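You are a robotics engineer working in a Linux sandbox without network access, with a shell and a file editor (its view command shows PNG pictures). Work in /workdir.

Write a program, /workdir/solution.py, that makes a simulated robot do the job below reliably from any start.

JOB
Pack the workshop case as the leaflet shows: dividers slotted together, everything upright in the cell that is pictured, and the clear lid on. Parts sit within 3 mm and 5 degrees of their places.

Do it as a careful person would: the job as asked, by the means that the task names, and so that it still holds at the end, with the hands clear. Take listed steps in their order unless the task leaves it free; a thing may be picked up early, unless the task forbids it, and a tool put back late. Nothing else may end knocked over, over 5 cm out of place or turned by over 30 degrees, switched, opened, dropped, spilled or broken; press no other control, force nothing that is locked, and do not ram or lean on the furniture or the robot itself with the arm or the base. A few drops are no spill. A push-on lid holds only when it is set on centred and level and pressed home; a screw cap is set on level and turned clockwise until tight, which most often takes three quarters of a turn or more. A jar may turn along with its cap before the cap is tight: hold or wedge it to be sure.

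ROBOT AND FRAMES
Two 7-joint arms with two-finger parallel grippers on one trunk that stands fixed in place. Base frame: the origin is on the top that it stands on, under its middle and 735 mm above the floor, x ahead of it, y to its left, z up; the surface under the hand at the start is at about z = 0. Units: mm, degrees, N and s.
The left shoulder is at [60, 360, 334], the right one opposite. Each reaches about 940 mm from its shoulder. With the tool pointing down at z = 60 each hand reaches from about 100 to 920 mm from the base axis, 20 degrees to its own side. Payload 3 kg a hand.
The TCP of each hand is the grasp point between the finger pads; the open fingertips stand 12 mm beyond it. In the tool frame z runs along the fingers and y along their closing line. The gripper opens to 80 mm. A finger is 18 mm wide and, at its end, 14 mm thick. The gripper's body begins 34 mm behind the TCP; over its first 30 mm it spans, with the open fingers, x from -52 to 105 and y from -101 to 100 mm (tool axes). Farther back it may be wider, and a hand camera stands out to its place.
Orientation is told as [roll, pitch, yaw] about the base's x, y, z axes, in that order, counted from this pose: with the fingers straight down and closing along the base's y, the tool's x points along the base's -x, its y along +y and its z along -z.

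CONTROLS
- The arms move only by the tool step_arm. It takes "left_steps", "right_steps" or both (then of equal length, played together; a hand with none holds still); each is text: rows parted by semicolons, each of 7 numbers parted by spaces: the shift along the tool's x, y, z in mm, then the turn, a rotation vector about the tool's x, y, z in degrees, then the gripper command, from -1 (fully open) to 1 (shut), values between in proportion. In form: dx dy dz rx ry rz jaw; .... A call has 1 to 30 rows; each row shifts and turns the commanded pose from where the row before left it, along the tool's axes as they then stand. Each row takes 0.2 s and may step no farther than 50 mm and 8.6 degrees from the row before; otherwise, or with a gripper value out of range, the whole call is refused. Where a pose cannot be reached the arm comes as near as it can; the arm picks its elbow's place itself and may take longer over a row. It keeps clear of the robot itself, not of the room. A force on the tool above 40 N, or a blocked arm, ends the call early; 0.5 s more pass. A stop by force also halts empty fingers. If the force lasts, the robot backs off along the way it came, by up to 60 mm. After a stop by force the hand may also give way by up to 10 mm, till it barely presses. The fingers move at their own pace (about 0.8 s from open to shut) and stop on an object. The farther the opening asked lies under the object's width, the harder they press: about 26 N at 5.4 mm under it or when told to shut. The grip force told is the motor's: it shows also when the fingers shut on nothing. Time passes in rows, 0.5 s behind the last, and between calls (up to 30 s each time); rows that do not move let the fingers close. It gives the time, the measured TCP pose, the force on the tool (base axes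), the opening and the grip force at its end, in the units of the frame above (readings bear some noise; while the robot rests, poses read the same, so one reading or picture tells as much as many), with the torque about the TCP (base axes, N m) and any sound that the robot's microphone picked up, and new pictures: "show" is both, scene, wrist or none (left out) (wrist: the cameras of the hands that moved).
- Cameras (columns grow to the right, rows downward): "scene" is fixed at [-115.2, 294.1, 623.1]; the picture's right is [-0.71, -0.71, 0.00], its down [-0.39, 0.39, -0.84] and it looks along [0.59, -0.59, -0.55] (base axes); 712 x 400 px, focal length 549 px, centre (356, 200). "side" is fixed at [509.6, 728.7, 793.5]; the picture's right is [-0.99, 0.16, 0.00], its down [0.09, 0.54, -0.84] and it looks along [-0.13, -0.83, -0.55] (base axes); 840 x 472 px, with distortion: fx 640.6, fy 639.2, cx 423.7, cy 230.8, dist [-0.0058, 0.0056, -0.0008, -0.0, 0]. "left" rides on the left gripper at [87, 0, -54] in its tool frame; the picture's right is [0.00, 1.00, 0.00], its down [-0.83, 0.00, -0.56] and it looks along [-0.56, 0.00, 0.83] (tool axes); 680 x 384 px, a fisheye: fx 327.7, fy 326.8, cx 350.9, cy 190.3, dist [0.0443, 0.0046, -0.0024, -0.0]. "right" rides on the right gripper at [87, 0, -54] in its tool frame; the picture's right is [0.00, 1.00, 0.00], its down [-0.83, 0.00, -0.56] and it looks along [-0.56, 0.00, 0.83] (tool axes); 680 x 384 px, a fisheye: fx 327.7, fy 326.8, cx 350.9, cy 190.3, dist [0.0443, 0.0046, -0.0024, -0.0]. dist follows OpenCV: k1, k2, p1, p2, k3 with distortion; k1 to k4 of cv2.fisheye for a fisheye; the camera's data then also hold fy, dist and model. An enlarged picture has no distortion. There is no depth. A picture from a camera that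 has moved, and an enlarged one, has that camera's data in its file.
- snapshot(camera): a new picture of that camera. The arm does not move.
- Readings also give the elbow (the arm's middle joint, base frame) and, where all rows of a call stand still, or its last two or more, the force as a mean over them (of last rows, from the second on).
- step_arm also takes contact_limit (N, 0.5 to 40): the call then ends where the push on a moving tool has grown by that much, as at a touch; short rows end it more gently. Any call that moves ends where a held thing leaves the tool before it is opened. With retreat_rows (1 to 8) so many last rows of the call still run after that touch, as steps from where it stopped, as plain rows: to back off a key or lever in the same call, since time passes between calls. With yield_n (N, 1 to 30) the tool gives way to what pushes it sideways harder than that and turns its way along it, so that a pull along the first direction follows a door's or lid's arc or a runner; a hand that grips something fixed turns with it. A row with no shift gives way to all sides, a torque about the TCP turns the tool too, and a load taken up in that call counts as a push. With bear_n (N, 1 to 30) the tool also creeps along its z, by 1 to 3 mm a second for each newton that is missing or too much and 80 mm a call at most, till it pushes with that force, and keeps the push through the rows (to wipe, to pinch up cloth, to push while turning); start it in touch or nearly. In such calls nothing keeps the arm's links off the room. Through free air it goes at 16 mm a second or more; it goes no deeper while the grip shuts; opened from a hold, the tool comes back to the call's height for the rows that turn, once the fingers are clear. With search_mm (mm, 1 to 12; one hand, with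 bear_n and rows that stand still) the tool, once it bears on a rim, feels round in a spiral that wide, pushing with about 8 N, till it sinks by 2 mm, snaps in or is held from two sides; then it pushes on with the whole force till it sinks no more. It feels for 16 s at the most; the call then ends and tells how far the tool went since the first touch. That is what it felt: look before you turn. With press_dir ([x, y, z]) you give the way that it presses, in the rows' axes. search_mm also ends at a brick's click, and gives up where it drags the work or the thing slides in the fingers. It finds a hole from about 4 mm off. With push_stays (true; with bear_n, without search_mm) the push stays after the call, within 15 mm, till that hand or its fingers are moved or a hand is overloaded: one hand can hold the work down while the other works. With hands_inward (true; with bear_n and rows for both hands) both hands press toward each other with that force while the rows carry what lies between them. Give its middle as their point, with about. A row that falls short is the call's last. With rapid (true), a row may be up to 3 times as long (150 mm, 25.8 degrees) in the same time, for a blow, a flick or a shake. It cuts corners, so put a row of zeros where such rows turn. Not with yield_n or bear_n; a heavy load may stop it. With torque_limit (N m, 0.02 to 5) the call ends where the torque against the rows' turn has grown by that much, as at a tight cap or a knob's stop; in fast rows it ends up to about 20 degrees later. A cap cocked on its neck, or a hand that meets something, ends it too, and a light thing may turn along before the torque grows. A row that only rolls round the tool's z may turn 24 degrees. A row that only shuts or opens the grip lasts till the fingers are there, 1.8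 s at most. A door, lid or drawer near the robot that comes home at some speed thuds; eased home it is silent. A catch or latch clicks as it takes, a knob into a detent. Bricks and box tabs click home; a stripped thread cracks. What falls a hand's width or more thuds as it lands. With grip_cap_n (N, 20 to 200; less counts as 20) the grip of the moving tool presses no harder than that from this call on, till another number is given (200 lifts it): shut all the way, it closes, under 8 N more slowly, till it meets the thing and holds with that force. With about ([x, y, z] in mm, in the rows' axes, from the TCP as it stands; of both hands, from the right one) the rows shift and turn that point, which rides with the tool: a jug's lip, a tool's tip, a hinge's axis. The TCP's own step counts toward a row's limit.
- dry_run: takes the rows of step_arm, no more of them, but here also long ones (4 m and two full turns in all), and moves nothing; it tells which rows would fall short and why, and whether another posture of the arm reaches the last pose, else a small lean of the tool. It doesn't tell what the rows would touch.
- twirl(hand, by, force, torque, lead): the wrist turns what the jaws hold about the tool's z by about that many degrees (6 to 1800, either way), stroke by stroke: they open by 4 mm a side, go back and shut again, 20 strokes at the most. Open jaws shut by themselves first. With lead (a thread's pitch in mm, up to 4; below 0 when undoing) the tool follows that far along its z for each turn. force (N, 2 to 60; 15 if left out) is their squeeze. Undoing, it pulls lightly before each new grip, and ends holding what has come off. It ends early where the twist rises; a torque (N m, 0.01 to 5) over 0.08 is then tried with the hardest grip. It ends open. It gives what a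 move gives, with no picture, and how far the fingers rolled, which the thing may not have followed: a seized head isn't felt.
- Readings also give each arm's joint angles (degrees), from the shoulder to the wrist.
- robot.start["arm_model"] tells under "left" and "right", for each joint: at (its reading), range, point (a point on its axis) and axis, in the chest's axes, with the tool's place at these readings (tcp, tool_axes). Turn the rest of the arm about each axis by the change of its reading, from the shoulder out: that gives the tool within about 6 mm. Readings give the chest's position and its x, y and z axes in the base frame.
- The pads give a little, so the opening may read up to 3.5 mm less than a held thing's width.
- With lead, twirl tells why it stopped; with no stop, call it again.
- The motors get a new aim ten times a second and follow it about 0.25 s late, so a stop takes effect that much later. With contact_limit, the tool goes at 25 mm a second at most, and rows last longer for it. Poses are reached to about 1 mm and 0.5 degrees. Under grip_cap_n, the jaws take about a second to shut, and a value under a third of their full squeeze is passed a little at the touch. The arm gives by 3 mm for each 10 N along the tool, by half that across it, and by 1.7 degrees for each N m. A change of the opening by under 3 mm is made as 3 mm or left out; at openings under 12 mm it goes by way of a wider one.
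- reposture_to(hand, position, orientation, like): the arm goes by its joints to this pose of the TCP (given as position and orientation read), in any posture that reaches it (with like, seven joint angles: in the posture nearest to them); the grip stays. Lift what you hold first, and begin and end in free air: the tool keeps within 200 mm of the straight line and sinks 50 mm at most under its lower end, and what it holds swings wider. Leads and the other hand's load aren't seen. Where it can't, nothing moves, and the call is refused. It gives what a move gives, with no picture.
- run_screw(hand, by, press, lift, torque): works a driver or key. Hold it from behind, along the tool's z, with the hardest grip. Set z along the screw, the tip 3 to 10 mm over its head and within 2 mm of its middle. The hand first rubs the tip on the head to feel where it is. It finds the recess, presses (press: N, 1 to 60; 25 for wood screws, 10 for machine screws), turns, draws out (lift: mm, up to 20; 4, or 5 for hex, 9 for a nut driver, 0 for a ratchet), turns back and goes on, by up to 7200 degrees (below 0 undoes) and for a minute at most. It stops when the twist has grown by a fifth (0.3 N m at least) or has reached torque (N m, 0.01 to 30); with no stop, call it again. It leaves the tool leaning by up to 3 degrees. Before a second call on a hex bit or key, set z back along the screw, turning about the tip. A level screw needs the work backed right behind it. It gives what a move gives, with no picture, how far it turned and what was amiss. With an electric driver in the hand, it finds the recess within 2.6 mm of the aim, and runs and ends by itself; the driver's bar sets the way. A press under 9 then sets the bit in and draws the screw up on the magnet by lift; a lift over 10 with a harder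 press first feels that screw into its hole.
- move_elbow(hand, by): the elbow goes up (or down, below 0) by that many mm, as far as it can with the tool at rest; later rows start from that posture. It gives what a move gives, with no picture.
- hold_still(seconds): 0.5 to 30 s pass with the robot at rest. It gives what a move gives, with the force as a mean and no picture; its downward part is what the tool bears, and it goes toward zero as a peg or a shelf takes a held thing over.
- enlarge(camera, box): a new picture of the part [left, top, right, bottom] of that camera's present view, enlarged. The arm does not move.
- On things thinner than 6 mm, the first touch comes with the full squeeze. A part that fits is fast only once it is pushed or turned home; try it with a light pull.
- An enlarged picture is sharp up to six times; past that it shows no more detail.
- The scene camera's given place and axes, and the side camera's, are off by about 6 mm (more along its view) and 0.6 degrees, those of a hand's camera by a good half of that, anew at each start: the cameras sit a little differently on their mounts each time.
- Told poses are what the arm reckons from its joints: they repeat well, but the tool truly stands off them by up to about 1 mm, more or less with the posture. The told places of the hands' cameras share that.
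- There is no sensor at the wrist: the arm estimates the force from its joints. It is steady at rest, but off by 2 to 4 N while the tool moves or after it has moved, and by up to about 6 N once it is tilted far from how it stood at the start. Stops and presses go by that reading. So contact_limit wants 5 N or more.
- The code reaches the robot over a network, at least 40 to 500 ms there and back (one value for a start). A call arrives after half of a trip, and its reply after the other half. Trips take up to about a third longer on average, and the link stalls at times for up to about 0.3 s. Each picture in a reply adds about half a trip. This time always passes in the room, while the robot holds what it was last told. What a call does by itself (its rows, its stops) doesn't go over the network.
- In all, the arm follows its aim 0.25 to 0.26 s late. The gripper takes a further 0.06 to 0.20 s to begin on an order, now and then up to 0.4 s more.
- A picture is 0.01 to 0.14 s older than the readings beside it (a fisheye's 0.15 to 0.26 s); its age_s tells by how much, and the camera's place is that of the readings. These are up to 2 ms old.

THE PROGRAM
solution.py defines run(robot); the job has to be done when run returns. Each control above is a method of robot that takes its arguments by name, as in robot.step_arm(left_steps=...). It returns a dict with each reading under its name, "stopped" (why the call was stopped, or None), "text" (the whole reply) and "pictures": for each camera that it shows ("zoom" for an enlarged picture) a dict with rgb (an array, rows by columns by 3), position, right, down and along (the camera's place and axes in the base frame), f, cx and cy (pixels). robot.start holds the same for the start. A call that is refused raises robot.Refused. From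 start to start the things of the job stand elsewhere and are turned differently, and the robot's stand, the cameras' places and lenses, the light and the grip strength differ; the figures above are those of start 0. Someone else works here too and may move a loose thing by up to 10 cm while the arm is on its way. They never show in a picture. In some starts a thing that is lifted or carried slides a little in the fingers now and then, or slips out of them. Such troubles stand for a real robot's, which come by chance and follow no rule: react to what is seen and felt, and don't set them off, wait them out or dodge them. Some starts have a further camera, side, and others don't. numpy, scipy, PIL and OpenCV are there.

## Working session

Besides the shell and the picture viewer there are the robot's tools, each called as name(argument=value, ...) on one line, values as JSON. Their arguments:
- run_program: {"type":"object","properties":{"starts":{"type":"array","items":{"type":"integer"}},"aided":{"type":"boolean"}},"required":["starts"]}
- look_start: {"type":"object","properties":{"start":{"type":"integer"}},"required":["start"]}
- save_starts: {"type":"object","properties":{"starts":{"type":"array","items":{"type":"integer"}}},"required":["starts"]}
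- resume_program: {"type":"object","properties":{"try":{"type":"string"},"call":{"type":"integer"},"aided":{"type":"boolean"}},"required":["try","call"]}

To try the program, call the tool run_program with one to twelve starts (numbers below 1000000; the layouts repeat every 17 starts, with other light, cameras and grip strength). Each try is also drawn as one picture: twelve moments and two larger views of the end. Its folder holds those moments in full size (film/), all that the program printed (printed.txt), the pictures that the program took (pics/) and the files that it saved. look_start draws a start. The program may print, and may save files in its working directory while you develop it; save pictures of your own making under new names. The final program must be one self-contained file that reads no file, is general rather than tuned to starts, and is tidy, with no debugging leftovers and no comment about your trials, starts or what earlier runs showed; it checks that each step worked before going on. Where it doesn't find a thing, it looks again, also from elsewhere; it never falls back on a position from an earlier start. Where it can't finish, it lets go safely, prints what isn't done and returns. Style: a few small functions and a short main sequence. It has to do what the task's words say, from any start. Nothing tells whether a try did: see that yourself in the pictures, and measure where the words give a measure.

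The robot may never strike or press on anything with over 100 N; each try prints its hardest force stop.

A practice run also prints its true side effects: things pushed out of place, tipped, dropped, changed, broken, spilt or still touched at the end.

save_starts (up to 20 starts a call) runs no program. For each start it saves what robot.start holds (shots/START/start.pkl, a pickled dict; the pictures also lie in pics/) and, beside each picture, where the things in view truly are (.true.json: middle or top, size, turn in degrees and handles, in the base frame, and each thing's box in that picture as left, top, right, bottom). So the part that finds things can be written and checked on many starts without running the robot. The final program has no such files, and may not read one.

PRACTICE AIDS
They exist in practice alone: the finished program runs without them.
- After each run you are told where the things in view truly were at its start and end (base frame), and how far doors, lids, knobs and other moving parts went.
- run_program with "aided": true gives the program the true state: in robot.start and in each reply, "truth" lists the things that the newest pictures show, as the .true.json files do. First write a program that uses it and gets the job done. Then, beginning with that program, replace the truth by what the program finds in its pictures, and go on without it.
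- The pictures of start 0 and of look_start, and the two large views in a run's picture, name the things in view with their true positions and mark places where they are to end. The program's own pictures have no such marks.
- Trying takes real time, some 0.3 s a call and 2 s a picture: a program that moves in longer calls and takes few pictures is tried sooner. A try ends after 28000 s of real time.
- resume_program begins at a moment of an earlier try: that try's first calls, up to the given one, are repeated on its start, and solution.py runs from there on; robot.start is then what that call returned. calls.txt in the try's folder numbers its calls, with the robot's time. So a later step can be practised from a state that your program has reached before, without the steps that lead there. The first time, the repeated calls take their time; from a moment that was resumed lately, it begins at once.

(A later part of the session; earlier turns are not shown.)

run_program(starts=[1,2,3,4,5,9,10,11,12,13], aided=true)

```text
start 1: the program ran to its end; ended at 727 s after 326 calls; force stops 0; side effects: none; picture: runs/022_start1/film.png
truly, at the start (base frame, mm): workshop case middle [250.0, -363.0, 25.0], turned -89.0 degrees; long divider middle [343.0, -197.0, 22.0], turned 1.0 degrees; short divider middle [397.0, -146.0, 22.0], turned 1.0 degrees; short divider middle [396.0, -96.0, 22.0], turned 1.0 degrees; short divider middle [262.0, -148.0, 22.0], turned 1.0 degrees; pink note cube middle [437.0, -541.0, 31.0], turned -89.0 degrees; yellow note cube middle [273.0, -625.0, 31.0], turned -89.0 degrees; green note cube middle [187.0, -544.0, 31.0], turned -89.0 degrees; blue note cube middle [438.0, -623.0, 31.0], turned -89.0 degrees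; pin tub middle [355.0, -624.0, 31.0], turned -89.0 degrees; timer middle [272.0, -543.0, 28.0], turned -89.0 degrees; magnet tub middle [171.0, -96.0, 31.0], turned -89.0 degrees; red sticker roll middle [354.0, -542.0, 19.0], turned -89.0 degrees; green sticker roll middle [188.0, -626.0, 19.0], turned -89.0 degrees; clear lid middle [410.0, -361.0, 37.0], turned -89.0 degrees; blue ink cartridge middle [487.0, 15.0, 60.0], turned -90.0 degrees
truly, at the end (base frame, mm): workshop case middle [270.0, -363.0, 25.0], turned -89.0 degrees; long divider middle [270.0, -363.0, 28.0], turned -89.0 degrees; short divider middle [270.0, -307.0, 28.0], turned 1.0 degrees; short divider middle [270.0, -363.0, 28.0], turned 1.0 degrees; short divider middle [271.0, -419.0, 28.0], turned 1.0 degrees; pink note cube middle [298.0, -279.0, 37.0], turned -89.0 degrees; yellow note cube middle [291.0, -617.0, 31.0], turned -89.0 degrees; green note cube middle [187.0, -544.0, 31.0], turned -89.0 degrees; blue note cube middle [438.0, -623.0, 31.0], turned -89.0 degrees; pin tub middle [355.0, -624.0, 31.0], turned -89.0 degrees; timer middle [272.0, -543.0, 28.0], turned -89.0 degrees; magnet tub middle [171.0, -96.0, 31.0], turned -89.0 degrees; red sticker roll middle [354.0, -542.0, 19.0], turned -89.0 degrees; green sticker roll middle [188.0, -626.0, 19.0], turned -89.0 degrees; clear lid middle [410.0, -361.0, 37.0], turned -89.0 degrees; red barrel middle [487.0, 265.0, 55.0], turned -90.0 degrees
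the left arm did not get where it should: None
the left arm did not get where it should: None
the left arm did not get where it should: None
the right arm did not get where it should: stopped in row 5 (right hand): the held thing left the tool; the commanded pose is now the measured one
no grip brings the yellow cube to its place
no grip brings the yellow cube to its place
no grip brings the yellow cube to its place
no grip brings the yellow cube to its place
no grip brings the yellow cube to its place
no grip brings the yellow cube to its place
no grip brings the yellow cube to its place

start 2: the program ran to its end; ended at 705 s after 448 calls; force stops 0; side effects: none; picture: runs/022_start2/film.png
truly, at the start (base frame, mm): workshop case middle [287.0, -369.0, 25.0], turned -89.0 degrees; long divider middle [379.0, -203.0, 22.0], turned 1.0 degrees; short divider middle [433.0, -152.0, 22.0], turned 1.0 degrees; short divider middle [432.0, -102.0, 22.0], turned 1.0 degrees; short divider middle [298.0, -154.0, 22.0], turned 1.0 degrees; pink note cube middle [475.0, -546.0, 31.0], turned -89.0 degrees; yellow note cube middle [312.0, -631.0, 31.0], turned -89.0 degrees; green note cube middle [225.0, -550.0, 31.0], turned -89.0 degrees; blue note cube middle [477.0, -628.0, 31.0], turned -89.0 degrees; pin tub middle [394.0, -629.0, 31.0], turned -89.0 degrees; timer middle [310.0, -549.0, 28.0], turned -89.0 degrees; magnet tub middle [207.0, -103.0, 31.0], turned -89.0 degrees; red sticker roll middle [392.0, -547.0, 19.0], turned -89.0 degrees; green sticker roll middle [227.0, -632.0, 19.0], turned -89.0 degrees; clear lid middle [447.0, -366.0, 37.0], turned -89.0 degrees; blue ink cartridge middle [487.0, 15.0, 60.0], turned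 -90.0 degrees
truly, at the end (base frame, mm): workshop case middle [283.0, -370.0, 25.0], turned -89.0 degrees; long divider middle [283.0, -370.0, 28.0], turned -89.0 degrees; short divider middle [284.0, -426.0, 28.0], turned 1.0 degrees; short divider middle [284.0, -370.0, 28.0], turned 1.0 degrees; short divider middle [282.0, -314.0, 28.0], turned 1.0 degrees; pink note cube middle [310.0, -286.0, 37.0], turned -89.0 degrees; yellow note cube middle [311.0, -342.0, 37.0], turned -179.0 degrees; green note cube middle [312.0, -398.0, 37.0], turned -89.0 degrees; blue note cube middle [313.0, -453.0, 37.0], turned 91.0 degrees; pin tub middle [255.0, -286.0, 37.0], turned -117.0 degrees; timer middle [253.0, -342.0, 34.0], turned -89.0 degrees; magnet tub middle [256.0, -456.0, 37.0], turned -92.0 degrees; red sticker roll middle [256.0, -399.0, 25.0], turned -88.0 degrees; green sticker roll middle [258.0, -398.0, 47.0], turned -142.0 degrees; clear lid middle [283.0, -370.0, 63.0], turned -89.0 degrees; red barrel middle [487.0, 265.0, 55.0], turned -90.0 degrees
the case is not where it was looked for
the case is not where it was looked for

start 3: the program ran to its end; ended at 605 s after 434 calls; force stops 0; side effects: none; picture: runs/022_start3/film.png
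truly, at the start (base frame, mm): workshop case middle [298.0, -374.0, 25.0], turned -88.0 degrees; long divider middle [389.0, -207.0, 22.0], turned 2.0 degrees; short divider middle [442.0, -155.0, 22.0], turned 2.0 degrees; short divider middle [441.0, -105.0, 22.0], turned 2.0 degrees; short divider middle [307.0, -159.0, 22.0], turned 2.0 degrees; pink note cube middle [488.0, -549.0, 31.0], turned -88.0 degrees; yellow note cube middle [326.0, -636.0, 31.0], turned -88.0 degrees; green note cube middle [238.0, -556.0, 31.0], turned -88.0 degrees; blue note cube middle [490.0, -631.0, 31.0], turned -88.0 degrees; pin tub middle [407.0, -633.0, 31.0], turned -88.0 degrees; timer middle [323.0, -554.0, 28.0], turned -88.0 degrees; magnet tub middle [216.0, -109.0, 31.0], turned -88.0 degrees; red sticker roll middle [405.0, -551.0, 19.0], turned -88.0 degrees; green sticker roll middle [241.0, -638.0, 19.0], turned -88.0 degrees; clear lid middle [458.0, -370.0, 37.0], turned -88.0 degrees; blue ink cartridge middle [487.0, 15.0, 60.0], turned -90.0 degrees
truly, at the end (base frame, mm): workshop case middle [298.0, -375.0, 25.0], turned -88.0 degrees; long divider middle [298.0, -375.0, 28.0], turned -88.0 degrees; short divider middle [298.0, -375.0, 28.0], turned 2.0 degrees; short divider middle [300.0, -431.0, 28.0], turned 2.0 degrees; short divider middle [296.0, -319.0, 28.0], turned 2.0 degrees; pink note cube middle [323.0, -289.0, 37.0], turned -89.0 degrees; yellow note cube middle [325.0, -346.0, 37.0], turned -178.0 degrees; green note cube middle [326.0, -403.0, 37.0], turned -89.0 degrees; blue note cube middle [328.0, -458.0, 37.0], turned 92.0 degrees; pin tub middle [268.0, -291.0, 37.0], turned -117.0 degrees; timer middle [268.0, -348.0,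 34.0], turned -88.0 degrees; magnet tub middle [271.0, -459.0, 37.0], turned -93.0 degrees; red sticker roll middle [272.0, -404.0, 25.0], turned -88.0 degrees; green sticker roll middle [271.0, -403.0, 47.0], turned -120.0 degrees; clear lid middle [297.0, -375.0, 63.0], turned -89.0 degrees; red barrel middle [487.0, 265.0, 55.0], turned -90.0 degrees

start 4: the program ran to its end; ended at 898 s after 611 calls; force stops 0; side effects: none; picture: runs/022_start4/film.png
truly, at the start (base frame, mm): workshop case middle [263.0, -375.0, 25.0], turned -88.0 degrees; long divider middle [353.0, -207.0, 22.0], turned 2.0 degrees; short divider middle [407.0, -156.0, 22.0], turned 2.0 degrees; short divider middle [406.0, -106.0, 22.0], turned 2.0 degrees; short divider middle [272.0, -160.0, 22.0], turned 2.0 degrees; pink note cube middle [453.0, -550.0, 31.0], turned -88.0 degrees; yellow note cube middle [291.0, -636.0, 31.0], turned -88.0 degrees; green note cube middle [204.0, -557.0, 31.0], turned -88.0 degrees; blue note cube middle [456.0, -631.0, 31.0], turned -88.0 degrees; pin tub middle [373.0, -634.0, 31.0], turned -88.0 degrees; timer middle [289.0, -554.0, 28.0], turned -88.0 degrees; magnet tub middle [181.0, -109.0, 31.0], turned -88.0 degrees; red sticker roll middle [370.0, -552.0, 19.0], turned -88.0 degrees; green sticker roll middle [206.0, -639.0, 19.0], turned -88.0 degrees; clear lid middle [423.0, -370.0, 37.0], turned -88.0 degrees; blue ink cartridge middle [487.0, 15.0, 60.0], turned -90.0 degrees
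truly, at the end (base frame, mm): workshop case middle [280.0, -369.0, 25.0], turned -88.0 degrees; long divider middle [280.0, -369.0, 28.0], turned -88.0 degrees; short divider middle [280.0, -369.0, 28.0], turned 2.0 degrees; short divider middle [282.0, -425.0, 28.0], turned 2.0 degrees; short divider middle [279.0, -313.0, 28.0], turned 2.0 degrees; pink note cube middle [305.0, -284.0, 37.0], turned -88.0 degrees; yellow note cube middle [307.0, -340.0, 37.0], turned -178.0 degrees; green note cube middle [309.0, -395.0, 37.0], turned -88.0 degrees; blue note cube middle [311.0, -452.0, 37.0], turned 92.0 degrees; pin tub middle [250.0, -287.0, 37.0], turned -117.0 degrees; timer middle [250.0, -342.0, 34.0], turned -88.0 degrees; magnet tub middle [254.0, -455.0, 37.0], turned -86.0 degrees; red sticker roll middle [253.0, -398.0, 25.0], turned -86.0 degrees; green sticker roll middle [253.0, -398.0, 47.0], turned -132.0 degrees; clear lid middle [280.0, -369.0, 63.0], turned -88.0 degrees; red barrel middle [487.0, 265.0, 55.0], turned -90.0 degrees
the left arm did not get where it should: None
the long divider does not go in
the case is not where it was looked for
the left arm did not get where it should: None
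the case is not where it was looked for
the case is not where it was looked for
the case is not where it was looked for
the case is not where it was looked for
the case is not where it was looked for
the case is not where it was looked for
the case is not where it was looked for

start 5: the program ran to its end; ended at 612 s after 351 calls; force stops 0; side effects: case blue is still touched; picture: runs/022_start5/film.png
truly, at the start (base frame, mm): workshop case middle [290.0, -375.0, 25.0], turned -89.0 degrees; long divider middle [382.0, -208.0, 22.0], turned 1.0 degrees; short divider middle [436.0, -157.0, 22.0], turned 1.0 degrees; short divider middle [435.0, -107.0, 22.0], turned 1.0 degrees; short divider middle [301.0, -159.0, 22.0], turned 1.0 degrees; pink note cube middle [478.0, -551.0, 31.0], turned -89.0 degrees; yellow note cube middle [314.0, -636.0, 31.0], turned -89.0 degrees; green note cube middle [228.0, -556.0, 31.0], turned -89.0 degrees; blue note cube middle [479.0, -633.0, 31.0], turned -89.0 degrees; pin tub middle [396.0, -635.0, 31.0], turned -89.0 degrees; timer middle [313.0, -554.0, 28.0], turned -89.0 degrees; magnet tub middle [210.0, -108.0, 31.0], turned -89.0 degrees; red sticker roll middle [395.0, -553.0, 19.0], turned -89.0 degrees; green sticker roll middle [229.0, -638.0, 19.0], turned -89.0 degrees; clear lid middle [450.0, -372.0, 37.0], turned -89.0 degrees; blue ink cartridge middle [487.0, 15.0, 60.0], turned -90.0 degrees
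truly, at the end (base frame, mm): workshop case middle [289.0, -375.0, 25.0], turned -89.0 degrees; long divider middle [290.0, -375.0, 28.0], turned -89.0 degrees; short divider middle [289.0, -318.0, 28.0], turned 1.0 degrees; short divider middle [290.0, -374.0, 28.0], turned 1.0 degrees; short divider middle [291.0, -431.0, 28.0], turned 1.0 degrees; pink note cube middle [317.0, -290.0, 37.0], turned -179.0 degrees; yellow note cube middle [317.0, -347.0, 37.0], turned -179.0 degrees; green note cube middle [319.0, -402.0, 37.0], turned -89.0 degrees; blue note cube middle [384.0, -499.0, 590.0], turned -180.0 degrees; pin tub middle [396.0, -635.0, 31.0], turned -89.0 degrees; timer middle [313.0, -554.0, 28.0], turned -89.0 degrees; magnet tub middle [210.0, -108.0, 31.0], turned -89.0 degrees; red sticker roll middle [395.0, -553.0, 19.0], turned -89.0 degrees; green sticker roll middle [230.0, -638.0, 19.0], turned -89.0 degrees; clear lid middle [450.0, -372.0, 37.0], turned -89.0 degrees; red barrel middle [487.0, 265.0, 55.0], turned -90.0 degrees
the pink cube is not where it was looked for
the blue cube is not seen in the hand
the blue cube is not seen in the hand
the blue cube is not seen in the hand
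the blue cube is not seen in the hand
the blue cube is not seen in the hand
the blue cube is not seen in the hand
the blue cube is not seen in the hand

start 9: the program ran to its end; ended at 599 s after 419 calls; force stops 0; side effects: none; picture: runs/022_start9/film.png
truly, at the start (base frame, mm): workshop case middle [307.0, -370.0, 25.0], turned -90.0 degrees; long divider middle [402.0, -205.0, 22.0], turned 0.0 degrees; short divider middle [457.0, -155.0, 22.0], turned 0.0 degrees; short divider middle [457.0, -105.0, 22.0], turned 0.0 degrees; short divider middle [322.0, -155.0, 22.0], turned 0.0 degrees; pink note cube middle [492.0, -550.0, 31.0], turned -90.0 degrees; yellow note cube middle [327.0, -632.0, 31.0], turned -90.0 degrees; green note cube middle [242.0, -550.0, 31.0], turned -90.0 degrees; blue note cube middle [492.0, -632.0, 31.0], turned -90.0 degrees; pin tub middle [409.0, -632.0, 31.0], turned -90.0 degrees; timer middle [327.0, -550.0, 28.0], turned -90.0 degrees; magnet tub middle [232.0, -102.0, 31.0], turned -90.0 degrees; red sticker roll middle [409.0, -550.0, 19.0], turned -90.0 degrees; green sticker roll middle [242.0, -632.0, 19.0], turned -90.0 degrees; clear lid middle [467.0, -370.0, 37.0], turned -90.0 degrees; blue ink cartridge middle [487.0, 15.0, 60.0], turned -90.0 degrees
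truly, at the end (base frame, mm): workshop case middle [304.0, -370.0, 25.0], turned -90.0 degrees; long divider middle [304.0, -370.0, 28.0], turned -90.0 degrees; short divider middle [304.0, -370.0, 28.0], turned 0.0 degrees; short divider middle [305.0, -427.0, 28.0], turned 0.0 degrees; short divider middle [304.0, -314.0, 28.0], turned 0.0 degrees; pink note cube middle [332.0, -286.0, 37.0], turned -90.0 degrees; yellow note cube middle [333.0, -342.0, 37.0], turned -90.0 degrees; green note cube middle [333.0, -399.0, 37.0], turned -90.0 degrees; blue note cube middle [332.0, -454.0, 37.0], turned 0.0 degrees; pin tub middle [277.0, -286.0, 37.0], turned -150.0 degrees; timer middle [276.0, -343.0, 34.0], turned -90.0 degrees; magnet tub middle [276.0, -454.0, 37.0], turned -93.0 degrees; red sticker roll middle [277.0, -399.0, 25.0], turned -90.0 degrees; green sticker roll middle [276.0, -398.0, 47.0], turned -117.0 degrees; clear lid middle [304.0, -371.0, 63.0], turned -90.0 degrees; red barrel middle [487.0, 265.0, 55.0], turned -90.0 degrees

start 10: the program ran to its end; ended at 716 s after 518 calls; force stops 0; side effects: none; picture: runs/022_start10/film.png
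truly, at the start (base frame, mm): workshop case middle [307.0, -370.0, 25.0], turned -90.0 degrees; long divider middle [402.0, -205.0, 22.0], turned 0.0 degrees; short divider middle [457.0, -155.0, 22.0], turned 0.0 degrees; short divider middle [457.0, -105.0, 22.0], turned 0.0 degrees; short divider middle [322.0, -155.0, 22.0], turned 0.0 degrees; pink note cube middle [492.0, -550.0, 31.0], turned -90.0 degrees; yellow note cube middle [327.0, -632.0, 31.0], turned -90.0 degrees; green note cube middle [242.0, -550.0, 31.0], turned -90.0 degrees; blue note cube middle [492.0, -632.0, 31.0], turned -90.0 degrees; pin tub middle [409.0, -632.0, 31.0], turned -90.0 degrees; timer middle [327.0, -550.0, 28.0], turned -90.0 degrees; magnet tub middle [232.0, -102.0, 31.0], turned -90.0 degrees; red sticker roll middle [409.0, -550.0, 19.0], turned -90.0 degrees; green sticker roll middle [242.0, -632.0, 19.0], turned -90.0 degrees; clear lid middle [467.0, -370.0, 37.0], turned -90.0 degrees; blue ink cartridge middle [487.0, 15.0, 60.0], turned -90.0 degrees
truly, at the end (base frame, mm): workshop case middle [305.0, -370.0, 25.0], turned -90.0 degrees; long divider middle [306.0, -370.0, 28.0], turned -90.0 degrees; short divider middle [306.0, -370.0, 28.0], turned 0.0 degrees; short divider middle [305.0, -426.0, 28.0], turned 0.0 degrees; short divider middle [306.0, -313.0, 28.0], turned 0.0 degrees; pink note cube middle [333.0, -285.0, 37.0], turned -90.0 degrees; yellow note cube middle [334.0, -342.0, 37.0], turned -90.0 degrees; green note cube middle [333.0, -398.0, 37.0], turned -90.0 degrees; blue note cube middle [332.0, -454.0, 37.0], turned 0.0 degrees; pin tub middle [277.0, -285.0, 37.0], turned -121.0 degrees; timer middle [278.0, -342.0, 34.0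], turned -90.0 degrees; magnet tub middle [277.0, -454.0, 37.0], turned -91.0 degrees; red sticker roll middle [278.0, -398.0, 25.0], turned -90.0 degrees; green sticker roll middle [278.0, -398.0, 47.0], turned -121.0 degrees; clear lid middle [305.0, -370.0, 63.0], turned -90.0 degrees; red barrel middle [487.0, 265.0, 55.0], turned -90.0 degrees
the case is not where it was looked for
the left arm did not get where it should: None
the case is not where it was looked for
the case is not where it was looked for
the case is not where it was looked for
the case is not where it was looked for
the case is not where it was looked for
the case is not where it was looked for
the case is not where it was looked for

start 11: the program ran to its end; ended at 935 s after 539 calls; force stops 0; side effects: none; picture: runs/022_start11/film.png
truly, at the start (base frame, mm): workshop case middle [307.0, -370.0, 25.0], turned -90.0 degrees; long divider middle [402.0, -205.0, 22.0], turned 0.0 degrees; short divider middle [457.0, -155.0, 22.0], turned 0.0 degrees; short divider middle [457.0, -105.0, 22.0], turned 0.0 degrees; short divider middle [322.0, -155.0, 22.0], turned 0.0 degrees; pink note cube middle [492.0, -550.0, 31.0], turned -90.0 degrees; yellow note cube middle [327.0, -632.0, 31.0], turned -90.0 degrees; green note cube middle [242.0, -550.0, 31.0], turned -90.0 degrees; blue note cube middle [492.0, -632.0, 31.0], turned -90.0 degrees; pin tub middle [409.0, -632.0, 31.0], turned -90.0 degrees; timer middle [327.0, -550.0, 28.0], turned -90.0 degrees; magnet tub middle [232.0, -102.0, 31.0], turned -90.0 degrees; red sticker roll middle [409.0, -550.0, 19.0], turned -90.0 degrees; green sticker roll middle [242.0, -632.0, 19.0], turned -90.0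 degrees; clear lid middle [467.0, -370.0, 37.0], turned -90.0 degrees; blue ink cartridge middle [487.0, 15.0, 60.0], turned -90.0 degrees
truly, at the end (base frame, mm): workshop case middle [307.0, -370.0, 25.0], turned -90.0 degrees; long divider middle [307.0, -370.0, 28.0], turned -90.0 degrees; short divider middle [308.0, -313.0, 28.0], turned 0.0 degrees; short divider middle [307.0, -426.0, 28.0], turned 0.0 degrees; short divider middle [307.0, -370.0, 28.0], turned 0.0 degrees; pink note cube middle [335.0, -286.0, 37.0], turned -90.0 degrees; yellow note cube middle [335.0, -342.0, 37.0], turned -90.0 degrees; green note cube middle [335.0, -398.0, 37.0], turned -91.0 degrees; blue note cube middle [335.0, -454.0, 37.0], turned 179.0 degrees; pin tub middle [279.0, -286.0, 37.0], turned -123.0 degrees; timer middle [279.0, -341.0, 34.0], turned -90.0 degrees; magnet tub middle [277.0, -455.0, 37.0], turned -93.0 degrees; red sticker roll middle [278.0, -398.0, 25.0], turned -90.0 degrees; green sticker roll middle [279.0, -398.0, 47.0], turned -117.0 degrees; clear lid middle [307.0, -370.0, 63.0], turned -90.0 degrees; red barrel middle [487.0, 265.0, 55.0], turned -90.0 degrees
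the blue cube is not where it was looked for
the right arm did not get where it should: stopped in row 1 (right hand): the held thing left the tool; the commanded pose is now the measured one
the right arm did not get where it should: stopped in row 2 (right hand): the held thing left the tool; the commanded pose is now the measured one
the left arm did not get where it should: None
the case is not where it was looked for
the case is not where it was looked for
the case is not where it was looked for
the case is not where it was looked for
the case is not where it was looked for
the case is not where it was looked for
the case is not where it was looked for

start 12: the program ran to its end; ended at 891 s after 507 calls; force stops 0; side effects: none; picture: runs/022_start12/film.png
truly, at the start (base frame, mm): workshop case middle [307.0, -370.0, 25.0], turned -90.0 degrees; long divider middle [402.0, -205.0, 22.0], turned 0.0 degrees; short divider middle [457.0, -155.0, 22.0], turned 0.0 degrees; short divider middle [457.0, -105.0, 22.0], turned 0.0 degrees; short divider middle [322.0, -155.0, 22.0], turned 0.0 degrees; pink note cube middle [492.0, -550.0, 31.0], turned -90.0 degrees; yellow note cube middle [327.0, -632.0, 31.0], turned -90.0 degrees; green note cube middle [242.0, -550.0, 31.0], turned -90.0 degrees; blue note cube middle [492.0, -632.0, 31.0], turned -90.0 degrees; pin tub middle [409.0, -632.0, 31.0], turned -90.0 degrees; timer middle [327.0, -550.0, 28.0], turned -90.0 degrees; magnet tub middle [232.0, -102.0, 31.0], turned -90.0 degrees; red sticker roll middle [409.0, -550.0, 19.0], turned -90.0 degrees; green sticker roll middle [242.0, -632.0, 19.0], turned -90.0 degrees; clear lid middle [467.0, -370.0, 37.0], turned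 -90.0 degrees; blue ink cartridge middle [487.0, 15.0, 60.0], turned -90.0 degrees
truly, at the end (base frame, mm): workshop case middle [305.0, -372.0, 25.0], turned -90.0 degrees; long divider middle [305.0, -372.0, 28.0], turned -90.0 degrees; short divider middle [305.0, -372.0, 28.0], turned 0.0 degrees; short divider middle [305.0, -428.0, 28.0], turned -1.0 degrees; short divider middle [305.0, -316.0, 28.0], turned 0.0 degrees; pink note cube middle [333.0, -288.0, 37.0], turned -91.0 degrees; yellow note cube middle [333.0, -345.0, 37.0], turned -90.0 degrees; green note cube middle [333.0, -400.0, 37.0], turned -91.0 degrees; blue note cube middle [331.0, -457.0, 37.0], turned 0.0 degrees; pin tub middle [277.0, -288.0, 37.0], turned -120.0 degrees; timer middle [277.0, -344.0, 34.0], turned -90.0 degrees; magnet tub middle [275.0, -457.0, 37.0], turned -96.0 degrees; red sticker roll middle [276.0, -399.0, 25.0], turned -75.0 degrees; green sticker roll middle [278.0, -400.0, 47.0], turned -122.0 degrees; clear lid middle [305.0, -372.0, 63.0], turned -90.0 degrees; red barrel middle [487.0, 265.0, 55.0], turned -90.0 degrees
the left arm did not get where it should: None
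the case is not where it was looked for
the case is not where it was looked for
the case is not where it was looked for
the case is not where it was looked for
the case is not where it was looked for
the case is not where it was looked for
the case is not where it was looked for

start 13: the program ran to its end; ended at 690 s after 495 calls; force stops 0; side effects: none; picture: runs/022_start13/film.png
truly, at the start (base frame, mm): workshop case middle [307.0, -370.0, 25.0], turned -90.0 degrees; long divider middle [402.0, -205.0, 22.0], turned 0.0 degrees; short divider middle [457.0, -155.0, 22.0], turned 0.0 degrees; short divider middle [457.0, -105.0, 22.0], turned 0.0 degrees; short divider middle [322.0, -155.0, 22.0], turned 0.0 degrees; pink note cube middle [492.0, -550.0, 31.0], turned -90.0 degrees; yellow note cube middle [327.0, -632.0, 31.0], turned -90.0 degrees; green note cube middle [242.0, -550.0, 31.0], turned -90.0 degrees; blue note cube middle [492.0, -632.0, 31.0], turned -90.0 degrees; pin tub middle [409.0, -632.0, 31.0], turned -90.0 degrees; timer middle [327.0, -550.0, 28.0], turned -90.0 degrees; magnet tub middle [232.0, -102.0, 31.0], turned -90.0 degrees; red sticker roll middle [409.0, -550.0, 19.0], turned -90.0 degrees; green sticker roll middle [242.0, -632.0, 19.0], turned -90.0 degrees; clear lid middle [467.0, -370.0, 37.0], turned -90.0 degrees; blue ink cartridge middle [487.0, 15.0, 60.0], turned -90.0 degrees
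truly, at the end (base frame, mm): workshop case middle [304.0, -370.0, 25.0], turned -90.0 degrees; long divider middle [304.0, -370.0, 28.0], turned -90.0 degrees; short divider middle [305.0, -313.0, 28.0], turned 0.0 degrees; short divider middle [305.0, -370.0, 28.0], turned 0.0 degrees; short divider middle [304.0, -426.0, 28.0], turned 0.0 degrees; pink note cube middle [333.0, -286.0, 37.0], turned -90.0 degrees; yellow note cube middle [333.0, -341.0, 37.0], turned -91.0 degrees; green note cube middle [332.0, -398.0, 37.0], turned -91.0 degrees; blue note cube middle [332.0, -453.0, 37.0], turned -1.0 degrees; pin tub middle [277.0, -286.0, 37.0], turned -151.0 degrees; timer middle [276.0, -342.0, 34.0], turned -91.0 degrees; magnet tub middle [274.0, -453.0, 37.0], turned -96.0 degrees; red sticker roll middle [277.0, -398.0, 25.0], turned -91.0 degrees; green sticker roll middle [276.0, -398.0, 47.0], turned -116.0 degrees; clear lid middle [304.0, -370.0, 63.0], turned -90.0 degrees; red barrel middle [487.0, 265.0, 55.0], turned -90.0 degrees
the left arm did not get where it should: None
the case is not where it was looked for
the case is not where it was looked for
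the case is not where it was looked for
the case is not where it was looked for
the case is not where it was looked for
the case is not where it was looked for
the case is not where it was looked for
```

```bash
cd /workdir; cat > tb.sh <<'EOF'
#!/bin/bash
# tb.sh run before after [max]: log round the troubles
grep -v "!stop.*changed by as much" runs/$1/log.txt | grep -m ${4:-3} -B ${2:-4} -A ${3:-1} "TROUBLE\|Traceback" | sed -E 's/ +/ /g; s/\[ /[/g' | cut -c1-200
EOF
chmod +x tb.sh; echo == 1; ./tb.sh 022_start1 3 0 5; echo == 5; ./tb.sh 022_start5 5 0 3;  echo == 11; ./tb.sh 022_start11 5 3 4
```

```text
== 1
 fit 32 case [271.21 -364.41 41.75 -0.03 0.07 -89.53] d [0.64 -1.37 -0.1 -0.01 0.05 -0.02] sup 0.98 score 0.00 TRUE [271.0, -363.0] top 42.0 yaw -89.0 tilt 0
pick [call 32 t 80] long divider left yaw -179 lean 16 off [-28. 0.] twist 0
calibrate [call 33 t 84] left None gap 80.0
 TROUBLE call 34 the left arm did not get where it should: None
--
calibrate [call 47 t 129] left None gap 80.0
 fit 50 case [266.85 -365.01 46.19 -0.01 -0.24 -89.46] d [1.13 -0.3 -1.81 -0.01 -0.24 0.06] sup 0.97 score 0.75 TRUE [271.0, -363.0] top 42.0 yaw -89.0 tilt 0
 fit 50 case [269.32 -365.04 43.28 0.3 -0. -89.38] d [1.14 -1.83 1.16 0.34 -0.01 0.14] sup 0.48 score 0.00 TRUE [271.0, -363.0] top 42.0 yaw -89.0 tilt 0
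 TROUBLE call 51 the left arm did not get where it should: None
--
 fit 67 case [269.27 -364.93 43.16 0.22 0.05 -89.34] d [1.13 -1.81 0.87 0.25 -0.03 0.22] sup 0.48 score 0.00 TRUE [271.0, -363.0] top 42.0 yaw -89.0 tilt 0
 fit 70 case [269.68 -359.08 45.96 -0.24 -0.13 -89.42] d [0.3 0.6 0.96 -0.24 -0.13 0.13] sup 0.99 score 0.80 TRUE [271.0, -363.0] top 42.0 yaw -89.0 tilt 0
 fit 70 case [268.13 -362.8 39.07 -0.39 -0.07 -89.45] d [-1.01 -2.94 -3.22 -0.35 -0.15 0.11] sup 0.57 score 0.00 TRUE [271.0, -363.0] top 42.0 yaw -89.0 tilt 0
 TROUBLE call 71 the left arm did not get where it should: None
--
set_down [call 243 t 490] right yellow cube gap 49.6
 !stop call 244 stopped in row 5 (right hand): the held thing left the tool; the commanded pose is now the measured one
 !sound call 244 heard: thud
 TROUBLE call 244 the right arm did not get where it should: stopped in row 5 (right hand): the held thing left the tool; the commanded pose is now the measured one
--
 leaflet [524. -374. 5.5]; case [270.1 -363.5 -89.6]; yellow c [290.9 -616.7 0.3]; green cu [187.4 -543.8 90.6]; blue cub [437.7 -623.7 90.5]; pin tub [354.7 -624.2 0. ]; timer [271.9 -543.4 -89.5]; r
draw_case_out [call 257 t 509]
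make_way [call 257 t 509] yellow cube
 TROUBLE call 257 no grip brings the yellow cube to its place
== 5
 fit 151 short divider [291.05 -429.79 41.77 -0.21 0.93 0.96] d [0.72 -0.1 -0.72 -0.07 0.76 0.21] sup 1.00 score 0.00 TRUE [291.0, -431.0] top 42.0 yaw 1.0 tilt 0
 note result [0.79 1.48] 1.0
pick [call 151 t 260] pink cube right yaw 1 lean 16 off [0. 0.] twist 0
 fit 154 pink cube [488.37 -538.06 54. -0. 0.01 0.39] d [1.79 0.23 0. -0. 0.01 -0.59] sup 0.16 score 0.03 TRUE [453.0, -533.0] top 54.0 yaw -90.0 tilt 0
 fit 154 pink cube [478.83 -549.74 53.87 -0.02 0.03 0.9 ] d [1.25 0.55 -0.16 -0.01 0.01 -0.09] sup 0.06 score 0.00 TRUE [453.0, -533.0] top 54.0 yaw -90.0 tilt 0
 TROUBLE call 154 the pink cube is not where it was looked for
--
pick [call 253 t 408] blue cube right yaw 91 lean 28 off [8. 0.] twist 7
 fit 256 blue cube [473.37 -636.48 54.28 0.01 0.09 96.14] d [0.05 -0.23 0.28 0.01 0.09 0.32] sup 0.78 score 0.90 TRUE [474.0, -637.0] top 54.0 yaw -84.0 tilt 0
 fit 256 blue cube [473.37 -636.48 54.28 0. 0.09 96.13] d [0.08 0.78 0.28 0. 0.09 5.4 ] sup 0.78 score 0.00 TRUE [474.0, -637.0] top 54.0 yaw -84.0 tilt 0
put_in [call 261 t 424] right blue cube gap 49.6 yaw -89 drop 0.0
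 fit 264 blue cube [319.06 -458.57 118.7 -0.86 -0.6 -87.75] d [0.5 0.51 0.68 -0.6 -0.19 1.17] sup 0.22 score 0.00 TRUE [319.0, -455.0] top 120.0 yaw 92.0 tilt 2
 TROUBLE call 264 the blue cube is not seen in the hand
survey [call 266 t 434]
 leaflet [544. -394. 0.5]; case [289.1 -373.5 -89.3]; blue cub [473.4 -636.5 96.1]; pin tub [396. -633.3 0. ]; timer [312.5 -553.6 -88.9]; red roll [394.4 -551.8 0. ]; magnet t [209.7 -106.9 -0. ]; gr
draw_case_out [call 275 t 447]
put_in [call 275 t 447] right blue cube gap 49.6 yaw -89 drop 0.0
 fit 278 blue cube [318.64 -456.88 119.31 0.12 0.88 -89.21] d [0.15 0.31 0.44 0.02 0.9 0.09] sup 0.09 score 0.00 TRUE [319.0, -453.0] top 121.0 yaw 91.0 tilt 2
 TROUBLE call 278 the blue cube is not seen in the hand
== 11
 note result [0.87 0.53] 0.9
make_way [call 226 t 404] blue cube
pick [call 226 t 404] blue cube right yaw -90 lean 0 off [0. 0.] twist 0
 fit 229 blue cube [501.11 -617.49 53.97 -0. -0.01 -0.44] d [-1.05 2.79 -0.03 -0. -0.01 -2.88] sup 0.25 score 0.00 TRUE [481.0, -550.0] top 54.0 yaw -91.0 tilt 0
 fit 229 blue cube [490.59 -629.31 53.94 -0.01 -0.01 0.12] d [-1.7 2.91 -0.07 -0.02 0.01 0.23] sup 0.16 score 0.00 TRUE [481.0, -550.0] top 54.0 yaw -91.0 tilt 0
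 TROUBLE call 229 the blue cube is not where it was looked for
survey [call 231 t 415]
 leaflet [543. -371. 0.]; case [307.2 -369.8 -90.3]; blue cub [481.5 -549.8 89.4]; pin tub [408.9 -632.1 0. ]; timer [326.9 -550.5 -90. ]; red roll [409. -550.2 -0. ]; magnet t [232.6 -102.1 0. ]; gre
draw_case_out [call 240 t 430]
--
pick [call 265 t 476] pin tub right yaw 60 lean 36 off [0. 0.] twist 0
 fit 268 pin tub [408.82 -632.76 53.18 0.01 -0.01 0. ] d [-0.12 0.3 0.18 0.01 -0.01 0. ] sup 0.68 score 0.93 TRUE [409.0, -632.0] top 53.0 yaw -90.0 tilt 0
 fit 268 pin tub [408.81 -632.76 53.2 -0.02 -0.02 0. ] d [-0.12 -0.7 0.16 0.01 -0.01 0. ] sup 0.71 score 0.00 TRUE [409.0, -632.0] top 53.0 yaw -90.0 tilt 0
put_in [call 273 t 494] right pin tub gap 49.2 yaw 30 drop 0.6
 !stop call 274 stopped in row 1 (right hand): the held thing left the tool; the commanded pose is now the measured one
 TROUBLE call 274 the right arm did not get where it should: stopped in row 1 (right hand): the held thing left the tool; the commanded pose is now the measured one
survey [call 278 t 499]
 leaflet [543. -371. 0.]; case [307.3 -370. -90.3]; pin tub [403.9 -630.4 0. ]; timer [326.9 -550.5 -89.7]; red roll [408.9 -550.1 -0. ]; magnet t [232.4 -102.2 0. ]; green ro [242.1 -632.3 0. ]; lid 
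draw_case_out [call 287 t 513]
pick [call 287 t 513] pin tub right yaw 60 lean 32 off [0. 0.] twist 0
 fit 290 pin tub [403.9 -630.98 53.14 0. -0.01 0.01] d [-0.02 0.41 0.14 0. -0.01 0. ] sup 0.79 score 0.94 TRUE [404.0, -631.0] top 53.0 yaw -92.0 tilt 0
 fit 290 pin tub [403.89 -630.99 53.16 -0.01 -0.01 0.01] d [-0.02 -0.59 0.12 0. -0.01 0. ] sup 0.79 score 0.00 TRUE [404.0, -631.0] top 53.0 yaw -92.0 tilt 0
 !stop call 295 stopped in row 2 (right hand): the held thing left the tool; the commanded pose is now the measured one
 TROUBLE call 295 the right arm did not get where it should: stopped in row 2 (right hand): the held thing left the tool; the commanded pose is now the measured one
survey [call 299 t 543]
 leaflet [543. -371. 0.]; case [307.5 -370. -90.4]; pin tub [408.9 -635.6 0. ]; timer [326.8 -550.8 -89.9]; red roll [409. -550.5 0. ]; magnet t [232.3 -102.1 -0. ]; green ro [241.9 -632.7 0. ]; lid [
draw_case_out [call 308 t 557]
--
 fit 450 lid [306.78 -369.62 108.19 -0.17 0.38 89.64] d [0.14 0.02 -0.11 0.04 -0.01 -0.06] sup 0.80 score 0.00 TRUE [307.0, -370.0] top 110.0 yaw -90.0 tilt 0
 fit 452 case [306.65 -369.51 42.81 -0.08 -0.02 -90.5 ] d [0.14 0.63 0.81 -0.08 -0.02 0.05] sup 0.84 score 0.28 TRUE [307.0, -370.0] top 42.0 yaw -90.0 tilt 0
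 fit 452 case [306.6 -369.47 43.55 0.08 -0.14 -90.46] d [0.11 -0.43 -0.17 -0.06 0.05 0.1 ] sup 0.81 score 0.00 TRUE [307.0, -370.0] top 42.0 yaw -90.0 tilt 0
 note left [0.44 -0.47 -1.51 0.03 -0.04 0.14] 0.0
 note press [-0.44 -0.38 -1.36 -0.07 0.16 0.17]
 TROUBLE call 458 the left arm did not get where it should: None
survey [call 460 t 794]
 TROUBLE call 470 the case is not where it was looked for
survey [call 472 t 820]
```

```bash
cd /workdir; cat ov.py | head -40; for r in 022_start{1,2,3,4,5,9,10,11,12,13}; do echo $r $(grep "^put_in\|^set_down" runs/$r/log.txt | sed -E 's/.*(right|left) ([a-z]+ ?[a-z]*) gap ([0-9.]+).*/\2:\3/' | sed 's/ divider//; s/ cube//; s/ tub//; s/ /_/g' | tr '\n' ' '); done
```

```text
"""ov.py run out call... : views with fitted outlines"""
import sys, pickle, numpy as np, cv2, glob
exec(open('src/1_things.py').read() + open('src/2_vision.py').read())
run = glob.glob('runs/%s*' % sys.argv[1])[0]; log = pickle.load(open(run + '/log.pkl', 'rb'))
things = {t.name: t for t in [make_case()] + make_parts()}
def load(run, c):
    d = np.load('%s/view%03d.npz' % (run, c)); v = View.__new__(View)
    v.camera, v.f, v.centre, v.rgb, v.tool = d['camera'], float(d['f']), d['centre'], np.float32(d['rgb']) / 255, d['tool']; v.free = d['free'] if 'free' in d else np.pad(np.ones((168, 168), bool), 1); return v
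ims = []
for c in map(int, sys.argv[3:]):
    v = load(run, c); im = np.uint8((v.rgb / max(v.rgb.mean() * 2.2, .3)).clip(0, 1) ** .8 * 255).copy()
    for r in log:
        if r['call'] == c:
            for p in v.project(apply(r['pose'], things[r['name']].edges[:, :3]))[0]:
                if v.shows(p): cv2.circle(im, (int(p[0] + .5), int(p[1] + .5)), 1, (255, 0, 0) if r['name'] == 'case' else (0, 255, 0), -1)
    cv2.putText(im, str(c), (5, 20), 0, .7, (255, 255, 0), 2); ims.append(im)
n = 1 if len(ims) == 1 else 2 if len(ims) < 5 else 3 if len(ims) < 10 else 4
while len(ims) % n: ims.append(ims[0] * 0)
im = np.vstack([np.hstack(ims[i:i + n]) for i in range(0, len(ims), n)])
if n > 2: im = cv2.resize(im, None, fx=2.1 / n, fy=2.1 / n, interpolation=cv2.INTER_AREA)
cv2.imwrite(sys.argv[2], im[..., ::-1])
022_start1 long:2.6 short:2.5 short:2.5 short:2.6 pink:49.7 yellow:49.6
022_start2 long:2.4 short:2.4 short:2.4 short:2.4 pink:49.3 yellow:49.3 green:49.3 blue:49.3 blue:49.3 pin:47.9 timer:49.3 red_roll:47.2 magnet:47.9 green_roll:48.3 green_roll:47.9 lid:14.0
022_start3 long:2.6 short:2.6 short:2.6 short:2.6 pink:49.7 yellow:49.7 green:49.7 blue:49.7 blue:49.7 pin:48.4 timer:49.7 red_roll:47.6 magnet:48.1 green_roll:48.6 lid:14.0
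022_start4 long:2.3 long:2.3 long:2.3 short:2.3 short:2.5 short:2.3 pink:49.5 yellow:49.7 green:49.5 blue:49.5 pin:48.1 timer:49.3 red_roll:48.4 magnet:48.1 green_roll:48.6 green_roll:47.3 green_roll:47.3 lid:13.9
022_start5 long:2.5 short:2.5 short:2.5 short:2.5 pink:49.8 yellow:49.8 green:49.8 blue:51.5 blue:49.6 blue:49.6 blue:49.6 blue:49.6 blue:49.6 blue:49.6 blue:49.6
022_start9 long:2.5 short:2.5 short:2.5 short:2.5 pink:49.6 yellow:49.6 green:49.6 blue:49.5 blue:49.5 pin:48.2 timer:49.5 red_roll:48.5 magnet:48.0 green_roll:48.6 lid:14.0
022_start10 long:2.4 long:2.4 short:2.4 short:2.4 short:2.4 pink:49.5 yellow:49.5 green:49.5 blue:49.5 blue:49.5 pin:48.0 timer:49.5 red_roll:48.6 magnet:48.0 green_roll:48.6 lid:13.8
022_start11 long:2.5 short:2.5 short:2.5 short:2.5 pink:49.5 yellow:49.5 green:49.5 blue:49.5 pin:49.2 pin:48.0 timer:49.5 red_roll:48.5 magnet:48.0 green_roll:48.5 lid:14.0
022_start12 long:2.4 short:2.4 short:2.4 short:2.4 pink:49.6 yellow:49.6 green:49.6 blue:49.4 blue:49.4 pin:48.1 timer:49.4 red_roll:48.4 magnet:48.0 green_roll:48.6 lid:13.9
022_start13 long:2.5 short:2.5 short:2.5 short:2.5 pink:49.7 yellow:49.7 green:49.7 blue:49.7 blue:49.7 pin:48.3 timer:49.7 red_roll:48.8 magnet:48.1 green_roll:48.5 lid:14.0
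```

```bash
cd /workdir; for r in 2 4 10; do echo == $r; ./tb.sh 022_start$r 4 0 $((r==4?3:r==2?2:1)); done
```

```text
== 2
put_in [call 374 t 591] right green roll gap 48.3 yaw 61 drop 12.2
 fit 377 green roll [254.49 -398.21 100.13 -0.63 -0.3 1.22] d [-0.44 0.45 0.09 -0.56 -0.3 0. ] sup 0.70 score 0.00 TRUE [255.0, -398.0] top 100.0 yaw -86.0 tilt 0
 fit 379 case [283.22 -371.07 41.85 -0.01 0.02 -89.12] d [0.06 0.75 -0.15 -0.01 0.02 -0.18] sup 0.36 score 0.11 TRUE [283.0, -370.0] top 42.0 yaw -89.0 tilt 0
 fit 379 case [283.16 -371.08 41.74 -0. -0.02 -89.07] d [1.05 -0.32 -0.12 -0. 0.02 -0.13] sup 0.36 score 0.00 TRUE [283.0, -370.0] top 42.0 yaw -89.0 tilt 0
 TROUBLE call 379 the case is not where it was looked for
survey [call 381 t 600]
 TROUBLE call 390 the case is not where it was looked for
== 4
 fit 60 case [284.36 -374.4 42.29 -0.13 0.08 -88.71] d [0.19 0.07 -0.08 -0.1 -0.02 -0.03] sup 0.86 score 0.00 TRUE [285.0, -374.0] top 42.0 yaw -88.0 tilt 0
 note rim [-0.15 -2.59 27.81 0.03 0.29 0.02] True
 note sunk 17.5
 note sunk 18.2
 TROUBLE call 70 the left arm did not get where it should: None
--
 fit 121 long divider [282.99 -370.29 77.89 -0.29 0.48 -88.37] d [0.02 0.2 0.17 -0. 0.06 0.02] sup 0.67 score 0.00 TRUE [283.0, -371.0] top 84.0 yaw -88.0 tilt 3
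 fit 123 case [282.47 -369.75 42.08 -0.12 0.1 -88.47] d [0.07 0.07 0.08 -0.12 0.1 0. ] sup 0.90 score 0.64 TRUE [283.0, -370.0] top 42.0 yaw -88.0 tilt 0
 fit 123 case [282.48 -369.76 42.08 -0.14 0.11 -88.47] d [0.07 0.09 -0.22 -0.04 0.01 0. ] sup 0.90 score 0.00 TRUE [283.0, -370.0] top 42.0 yaw -88.0 tilt 0
 note rim [0.02 -2.55 22.96 0.12 0.08 0.08] False
 TROUBLE call 129 the long divider does not go in
--
put_in [call 472 t 700] right green roll gap 47.3 yaw 46 drop 12.5
 fit 475 green roll [253.6 -396.67 101.1 -0.09 -0.64 1.88] d [0.12 0.37 0.63 -0.21 -0.6 0. ] sup 0.76 score 0.00 TRUE [253.0, -397.0] top 101.0 yaw -87.0 tilt 0
 fit 477 case [280.58 -375.06 41.96 0. 0.01 -88.15] d [-0.86 3.69 -0.04 0. 0.01 -1.22] sup 0.09 score 0.08 TRUE [280.0, -369.0] top 42.0 yaw -88.0 tilt 0
 fit 477 case [280.45 -368.98 42.09 -0.06 -0.04 -88.19] d [0.86 -0.53 0.01 0. 0. 0.05] sup 0.12 score 0.00 TRUE [280.0, -369.0] top 42.0 yaw -88.0 tilt 0
 TROUBLE call 477 the case is not where it was looked for
== 10
 fit 47 case [306.69 -369.77 42.37 -0.13 0.02 -90.28] d [0.3 -0.53 0.19 -0.05 -0.15 -0.17] sup 0.85 score 0.00 TRUE [307.0, -370.0] top 42.0 yaw -90.0 tilt 0
 fit 50 long divider [306.22 -369.95 77.56 -0.29 0.07 -90.54] d [0.07 0.16 -0.35 -0. 0.01 0.04] sup 0.89 score 0.00 TRUE [306.0, -370.0] top 79.0 yaw -90.0 tilt 1
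 fit 52 case [306.86 -370.26 41.95 -0.04 0.02 -90.3 ] d [1.49 0.19 -0.05 -0.04 0.02 -0.03] sup 0.08 score 0.57 TRUE [307.0, -370.0] top 42.0 yaw -90.0 tilt 0
 fit 52 case [306.9 -370.28 41.95 -0.12 0.02 -90.3 ] d [0.52 0.23 -0.42 -0.02 0.01 -0.03] sup 0.08 score 0.00 TRUE [307.0, -370.0] top 42.0 yaw -90.0 tilt 0
 TROUBLE call 52 the case is not where it was looked for
```

```bash
cd /workdir; python3 ov.py 022_start5 v/a.png 264 && python3 ov.py 022_start2 v/b.png 379 && python3 ov.py 022_start4 v/c.png 477 && python3 ov.py 022_start10 v/d.png 52 && python3 - <<'EOF'
import cv2, numpy as np
ims=[cv2.resize(cv2.imread(f'v/{n}.png'),(680,384)) if 0 else cv2.imread(f'v/{n}.png') for n in 'abcd']
print([i.shape for i in ims])
cv2.imwrite('v/a.png',np.vstack([np.hstack(ims[:2]),np.hstack(ims[2:])]))
EOF
sed -n '/^put_in/,/^pick.*short/p' runs/022_start4/log.txt | head -60 | grep -v "fit.*case\|!stop.*changed" | sed -E 's/ +/ /g; s/\[ /[/g' | cut -c1-170
```

```text
[(680, 680, 3), (680, 680, 3), (680, 680, 3), (680, 680, 3)]
put_in [call 50 t 106] left long divider gap 2.3 yaw -269 drop 0.0
 fit 53 long divider [286.87 -373.51 99.44 -0.1 0.22 -88.65] d [0.13 -0.07 0.37 0. -0.06 -0.44] sup 0.88 score 0.00 TRUE [287.0, -374.0] top 100.0 yaw -88.0 tilt 0
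 fit 58 long divider [284.32 -374.73 78.4 -0.1 0.16 -88.7 ] d [-0.19 -0.04 -0.04 0. -0.06 -0.05] sup 0.83 score 0.00 TRUE [285.0, -375.0] top 79.0 yaw -88.0 tilt 0
 note rim [-0.15 -2.59 27.81 0.03 0.29 0.02] True
 note sunk 17.5
 note sunk 18.2
 TROUBLE call 70 the left arm did not get where it should: None
survey [call 72 t 146]
 leaflet [526. -364. -2.]; case [283.5 -369.4 -88.3]; long div [352.6 -207.6 1.3]; short di [272. -157.9 1.5]; short di [407.1 -154.4 1.5]; short di [405.8 -104.4 1.5]; p
draw_case_out [call 82 t 163]
put_in [call 82 t 163] left long divider gap 2.3 yaw -268 drop 0.0
 fit 86 long divider [284.49 -368.9 99.73 -0. -0.02 -88.4 ] d [-0.61 0.04 -1.12 -0. -0.09 -0.23] sup 0.50 score 0.00 TRUE [285.0, -370.0] top 119.0 yaw -88.0 tilt 7
 fit 91 long divider [281.57 -370.33 78.14 -0.2 0.21 -88.54] d [-0.29 -0.3 -0.05 -0. -0.06 -0.09] sup 0.33 score 0.00 TRUE [283.0, -372.0] top 97.0 yaw -88.0 tilt 7
 note rim [-0.02 -3.48 22.45 0.21 -0.28 -0.03] False
 fit 101 long divider [277.18 -374.58 90.61 -0.1 -0.18 -88.37] d [-1.33 0.19 0.78 0. 0. 0.24] sup 0.50 score 0.00 TRUE [278.0, -377.0] top 102.0 yaw -88.0 tilt 4
 fit 106 long divider [282.74 -369.94 79.02 -0.1 -0.16 -88.36] d [0.47 0.14 0.5 -0. 0.02 0.01] sup 0.50 score 0.00 TRUE [283.0, -372.0] top 90.0 yaw -88.0 tilt 4
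 note rim [-0.2 -2.07 22.71 0.03 -0.17 -0.4 ] False
 fit 116 long divider [278.4 -375.55 91.41 -0.1 0.02 -88.33] d [0.8 -0.06 0.54 -0. 0.08 0.03] sup 0.67 score 0.00 TRUE [279.0, -377.0] top 99.0 yaw -88.0 tilt 3
 fit 121 long divider [282.99 -370.29 77.89 -0.29 0.48 -88.37] d [0.02 0.2 0.17 -0. 0.06 0.02] sup 0.67 score 0.00 TRUE [283.0, -371.0] top 84.0 yaw -88.0 tilt 3
 note rim [0.02 -2.55 22.96 0.12 0.08 0.08] False
 TROUBLE call 129 the long divider does not go in
survey [call 131 t 234]
 leaflet [526. -364. -2.]; case [282.7 -366.9 -88.2]; long div [352.6 -207.6 1.3]; short di [272. -157.9 1.5]; short di [407.2 -154.3 1.5]; short di [405.8 -104.3 1.6]; p
draw_case_out [call 141 t 251]
put_in [call 141 t 251] left long divider gap 2.3 yaw -268 drop 0.0
 fit 145 long divider [283.35 -368.18 101.99 0.19 -0.32 -88.16] d [-0.06 0.17 -0.79 -0. -0.2 -0.03] sup 0.67 score 0.00 TRUE [284.0, -369.0] top 108.0 yaw -88.0 tilt 2
 fit 150 long divider [281.82 -367.99 78.02 -0.1 -0.01 -88.08] d [0.08 -0.25 -0.23 0. -0.19 0.06] sup 0.67 score 0.00 TRUE [282.0, -369.0] top 83.0 yaw -88.0 tilt 2
 note rim [0.81 -3.71 26.04 -0.19 0.38 0.11] True
 note sunk 27.4
 fit 163 long divider [282.55 -369.49 41.57 -0.07 0.03 -88.4 ] d [0.03 -0.24 -0.58 0.01 -0.05 -0.06] sup 0.93 score 0.00 TRUE [283.0, -370.0] top 42.0 yaw -88.0 tilt 0
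 note result [0.35 0.68] 0.9
pick [call 163 t 299] short divider right yaw 2 lean 16 off [24. 0.] twist 0
put_in [call 172 t 318] right short divider gap 2.3 yaw 2 drop 0.0
```

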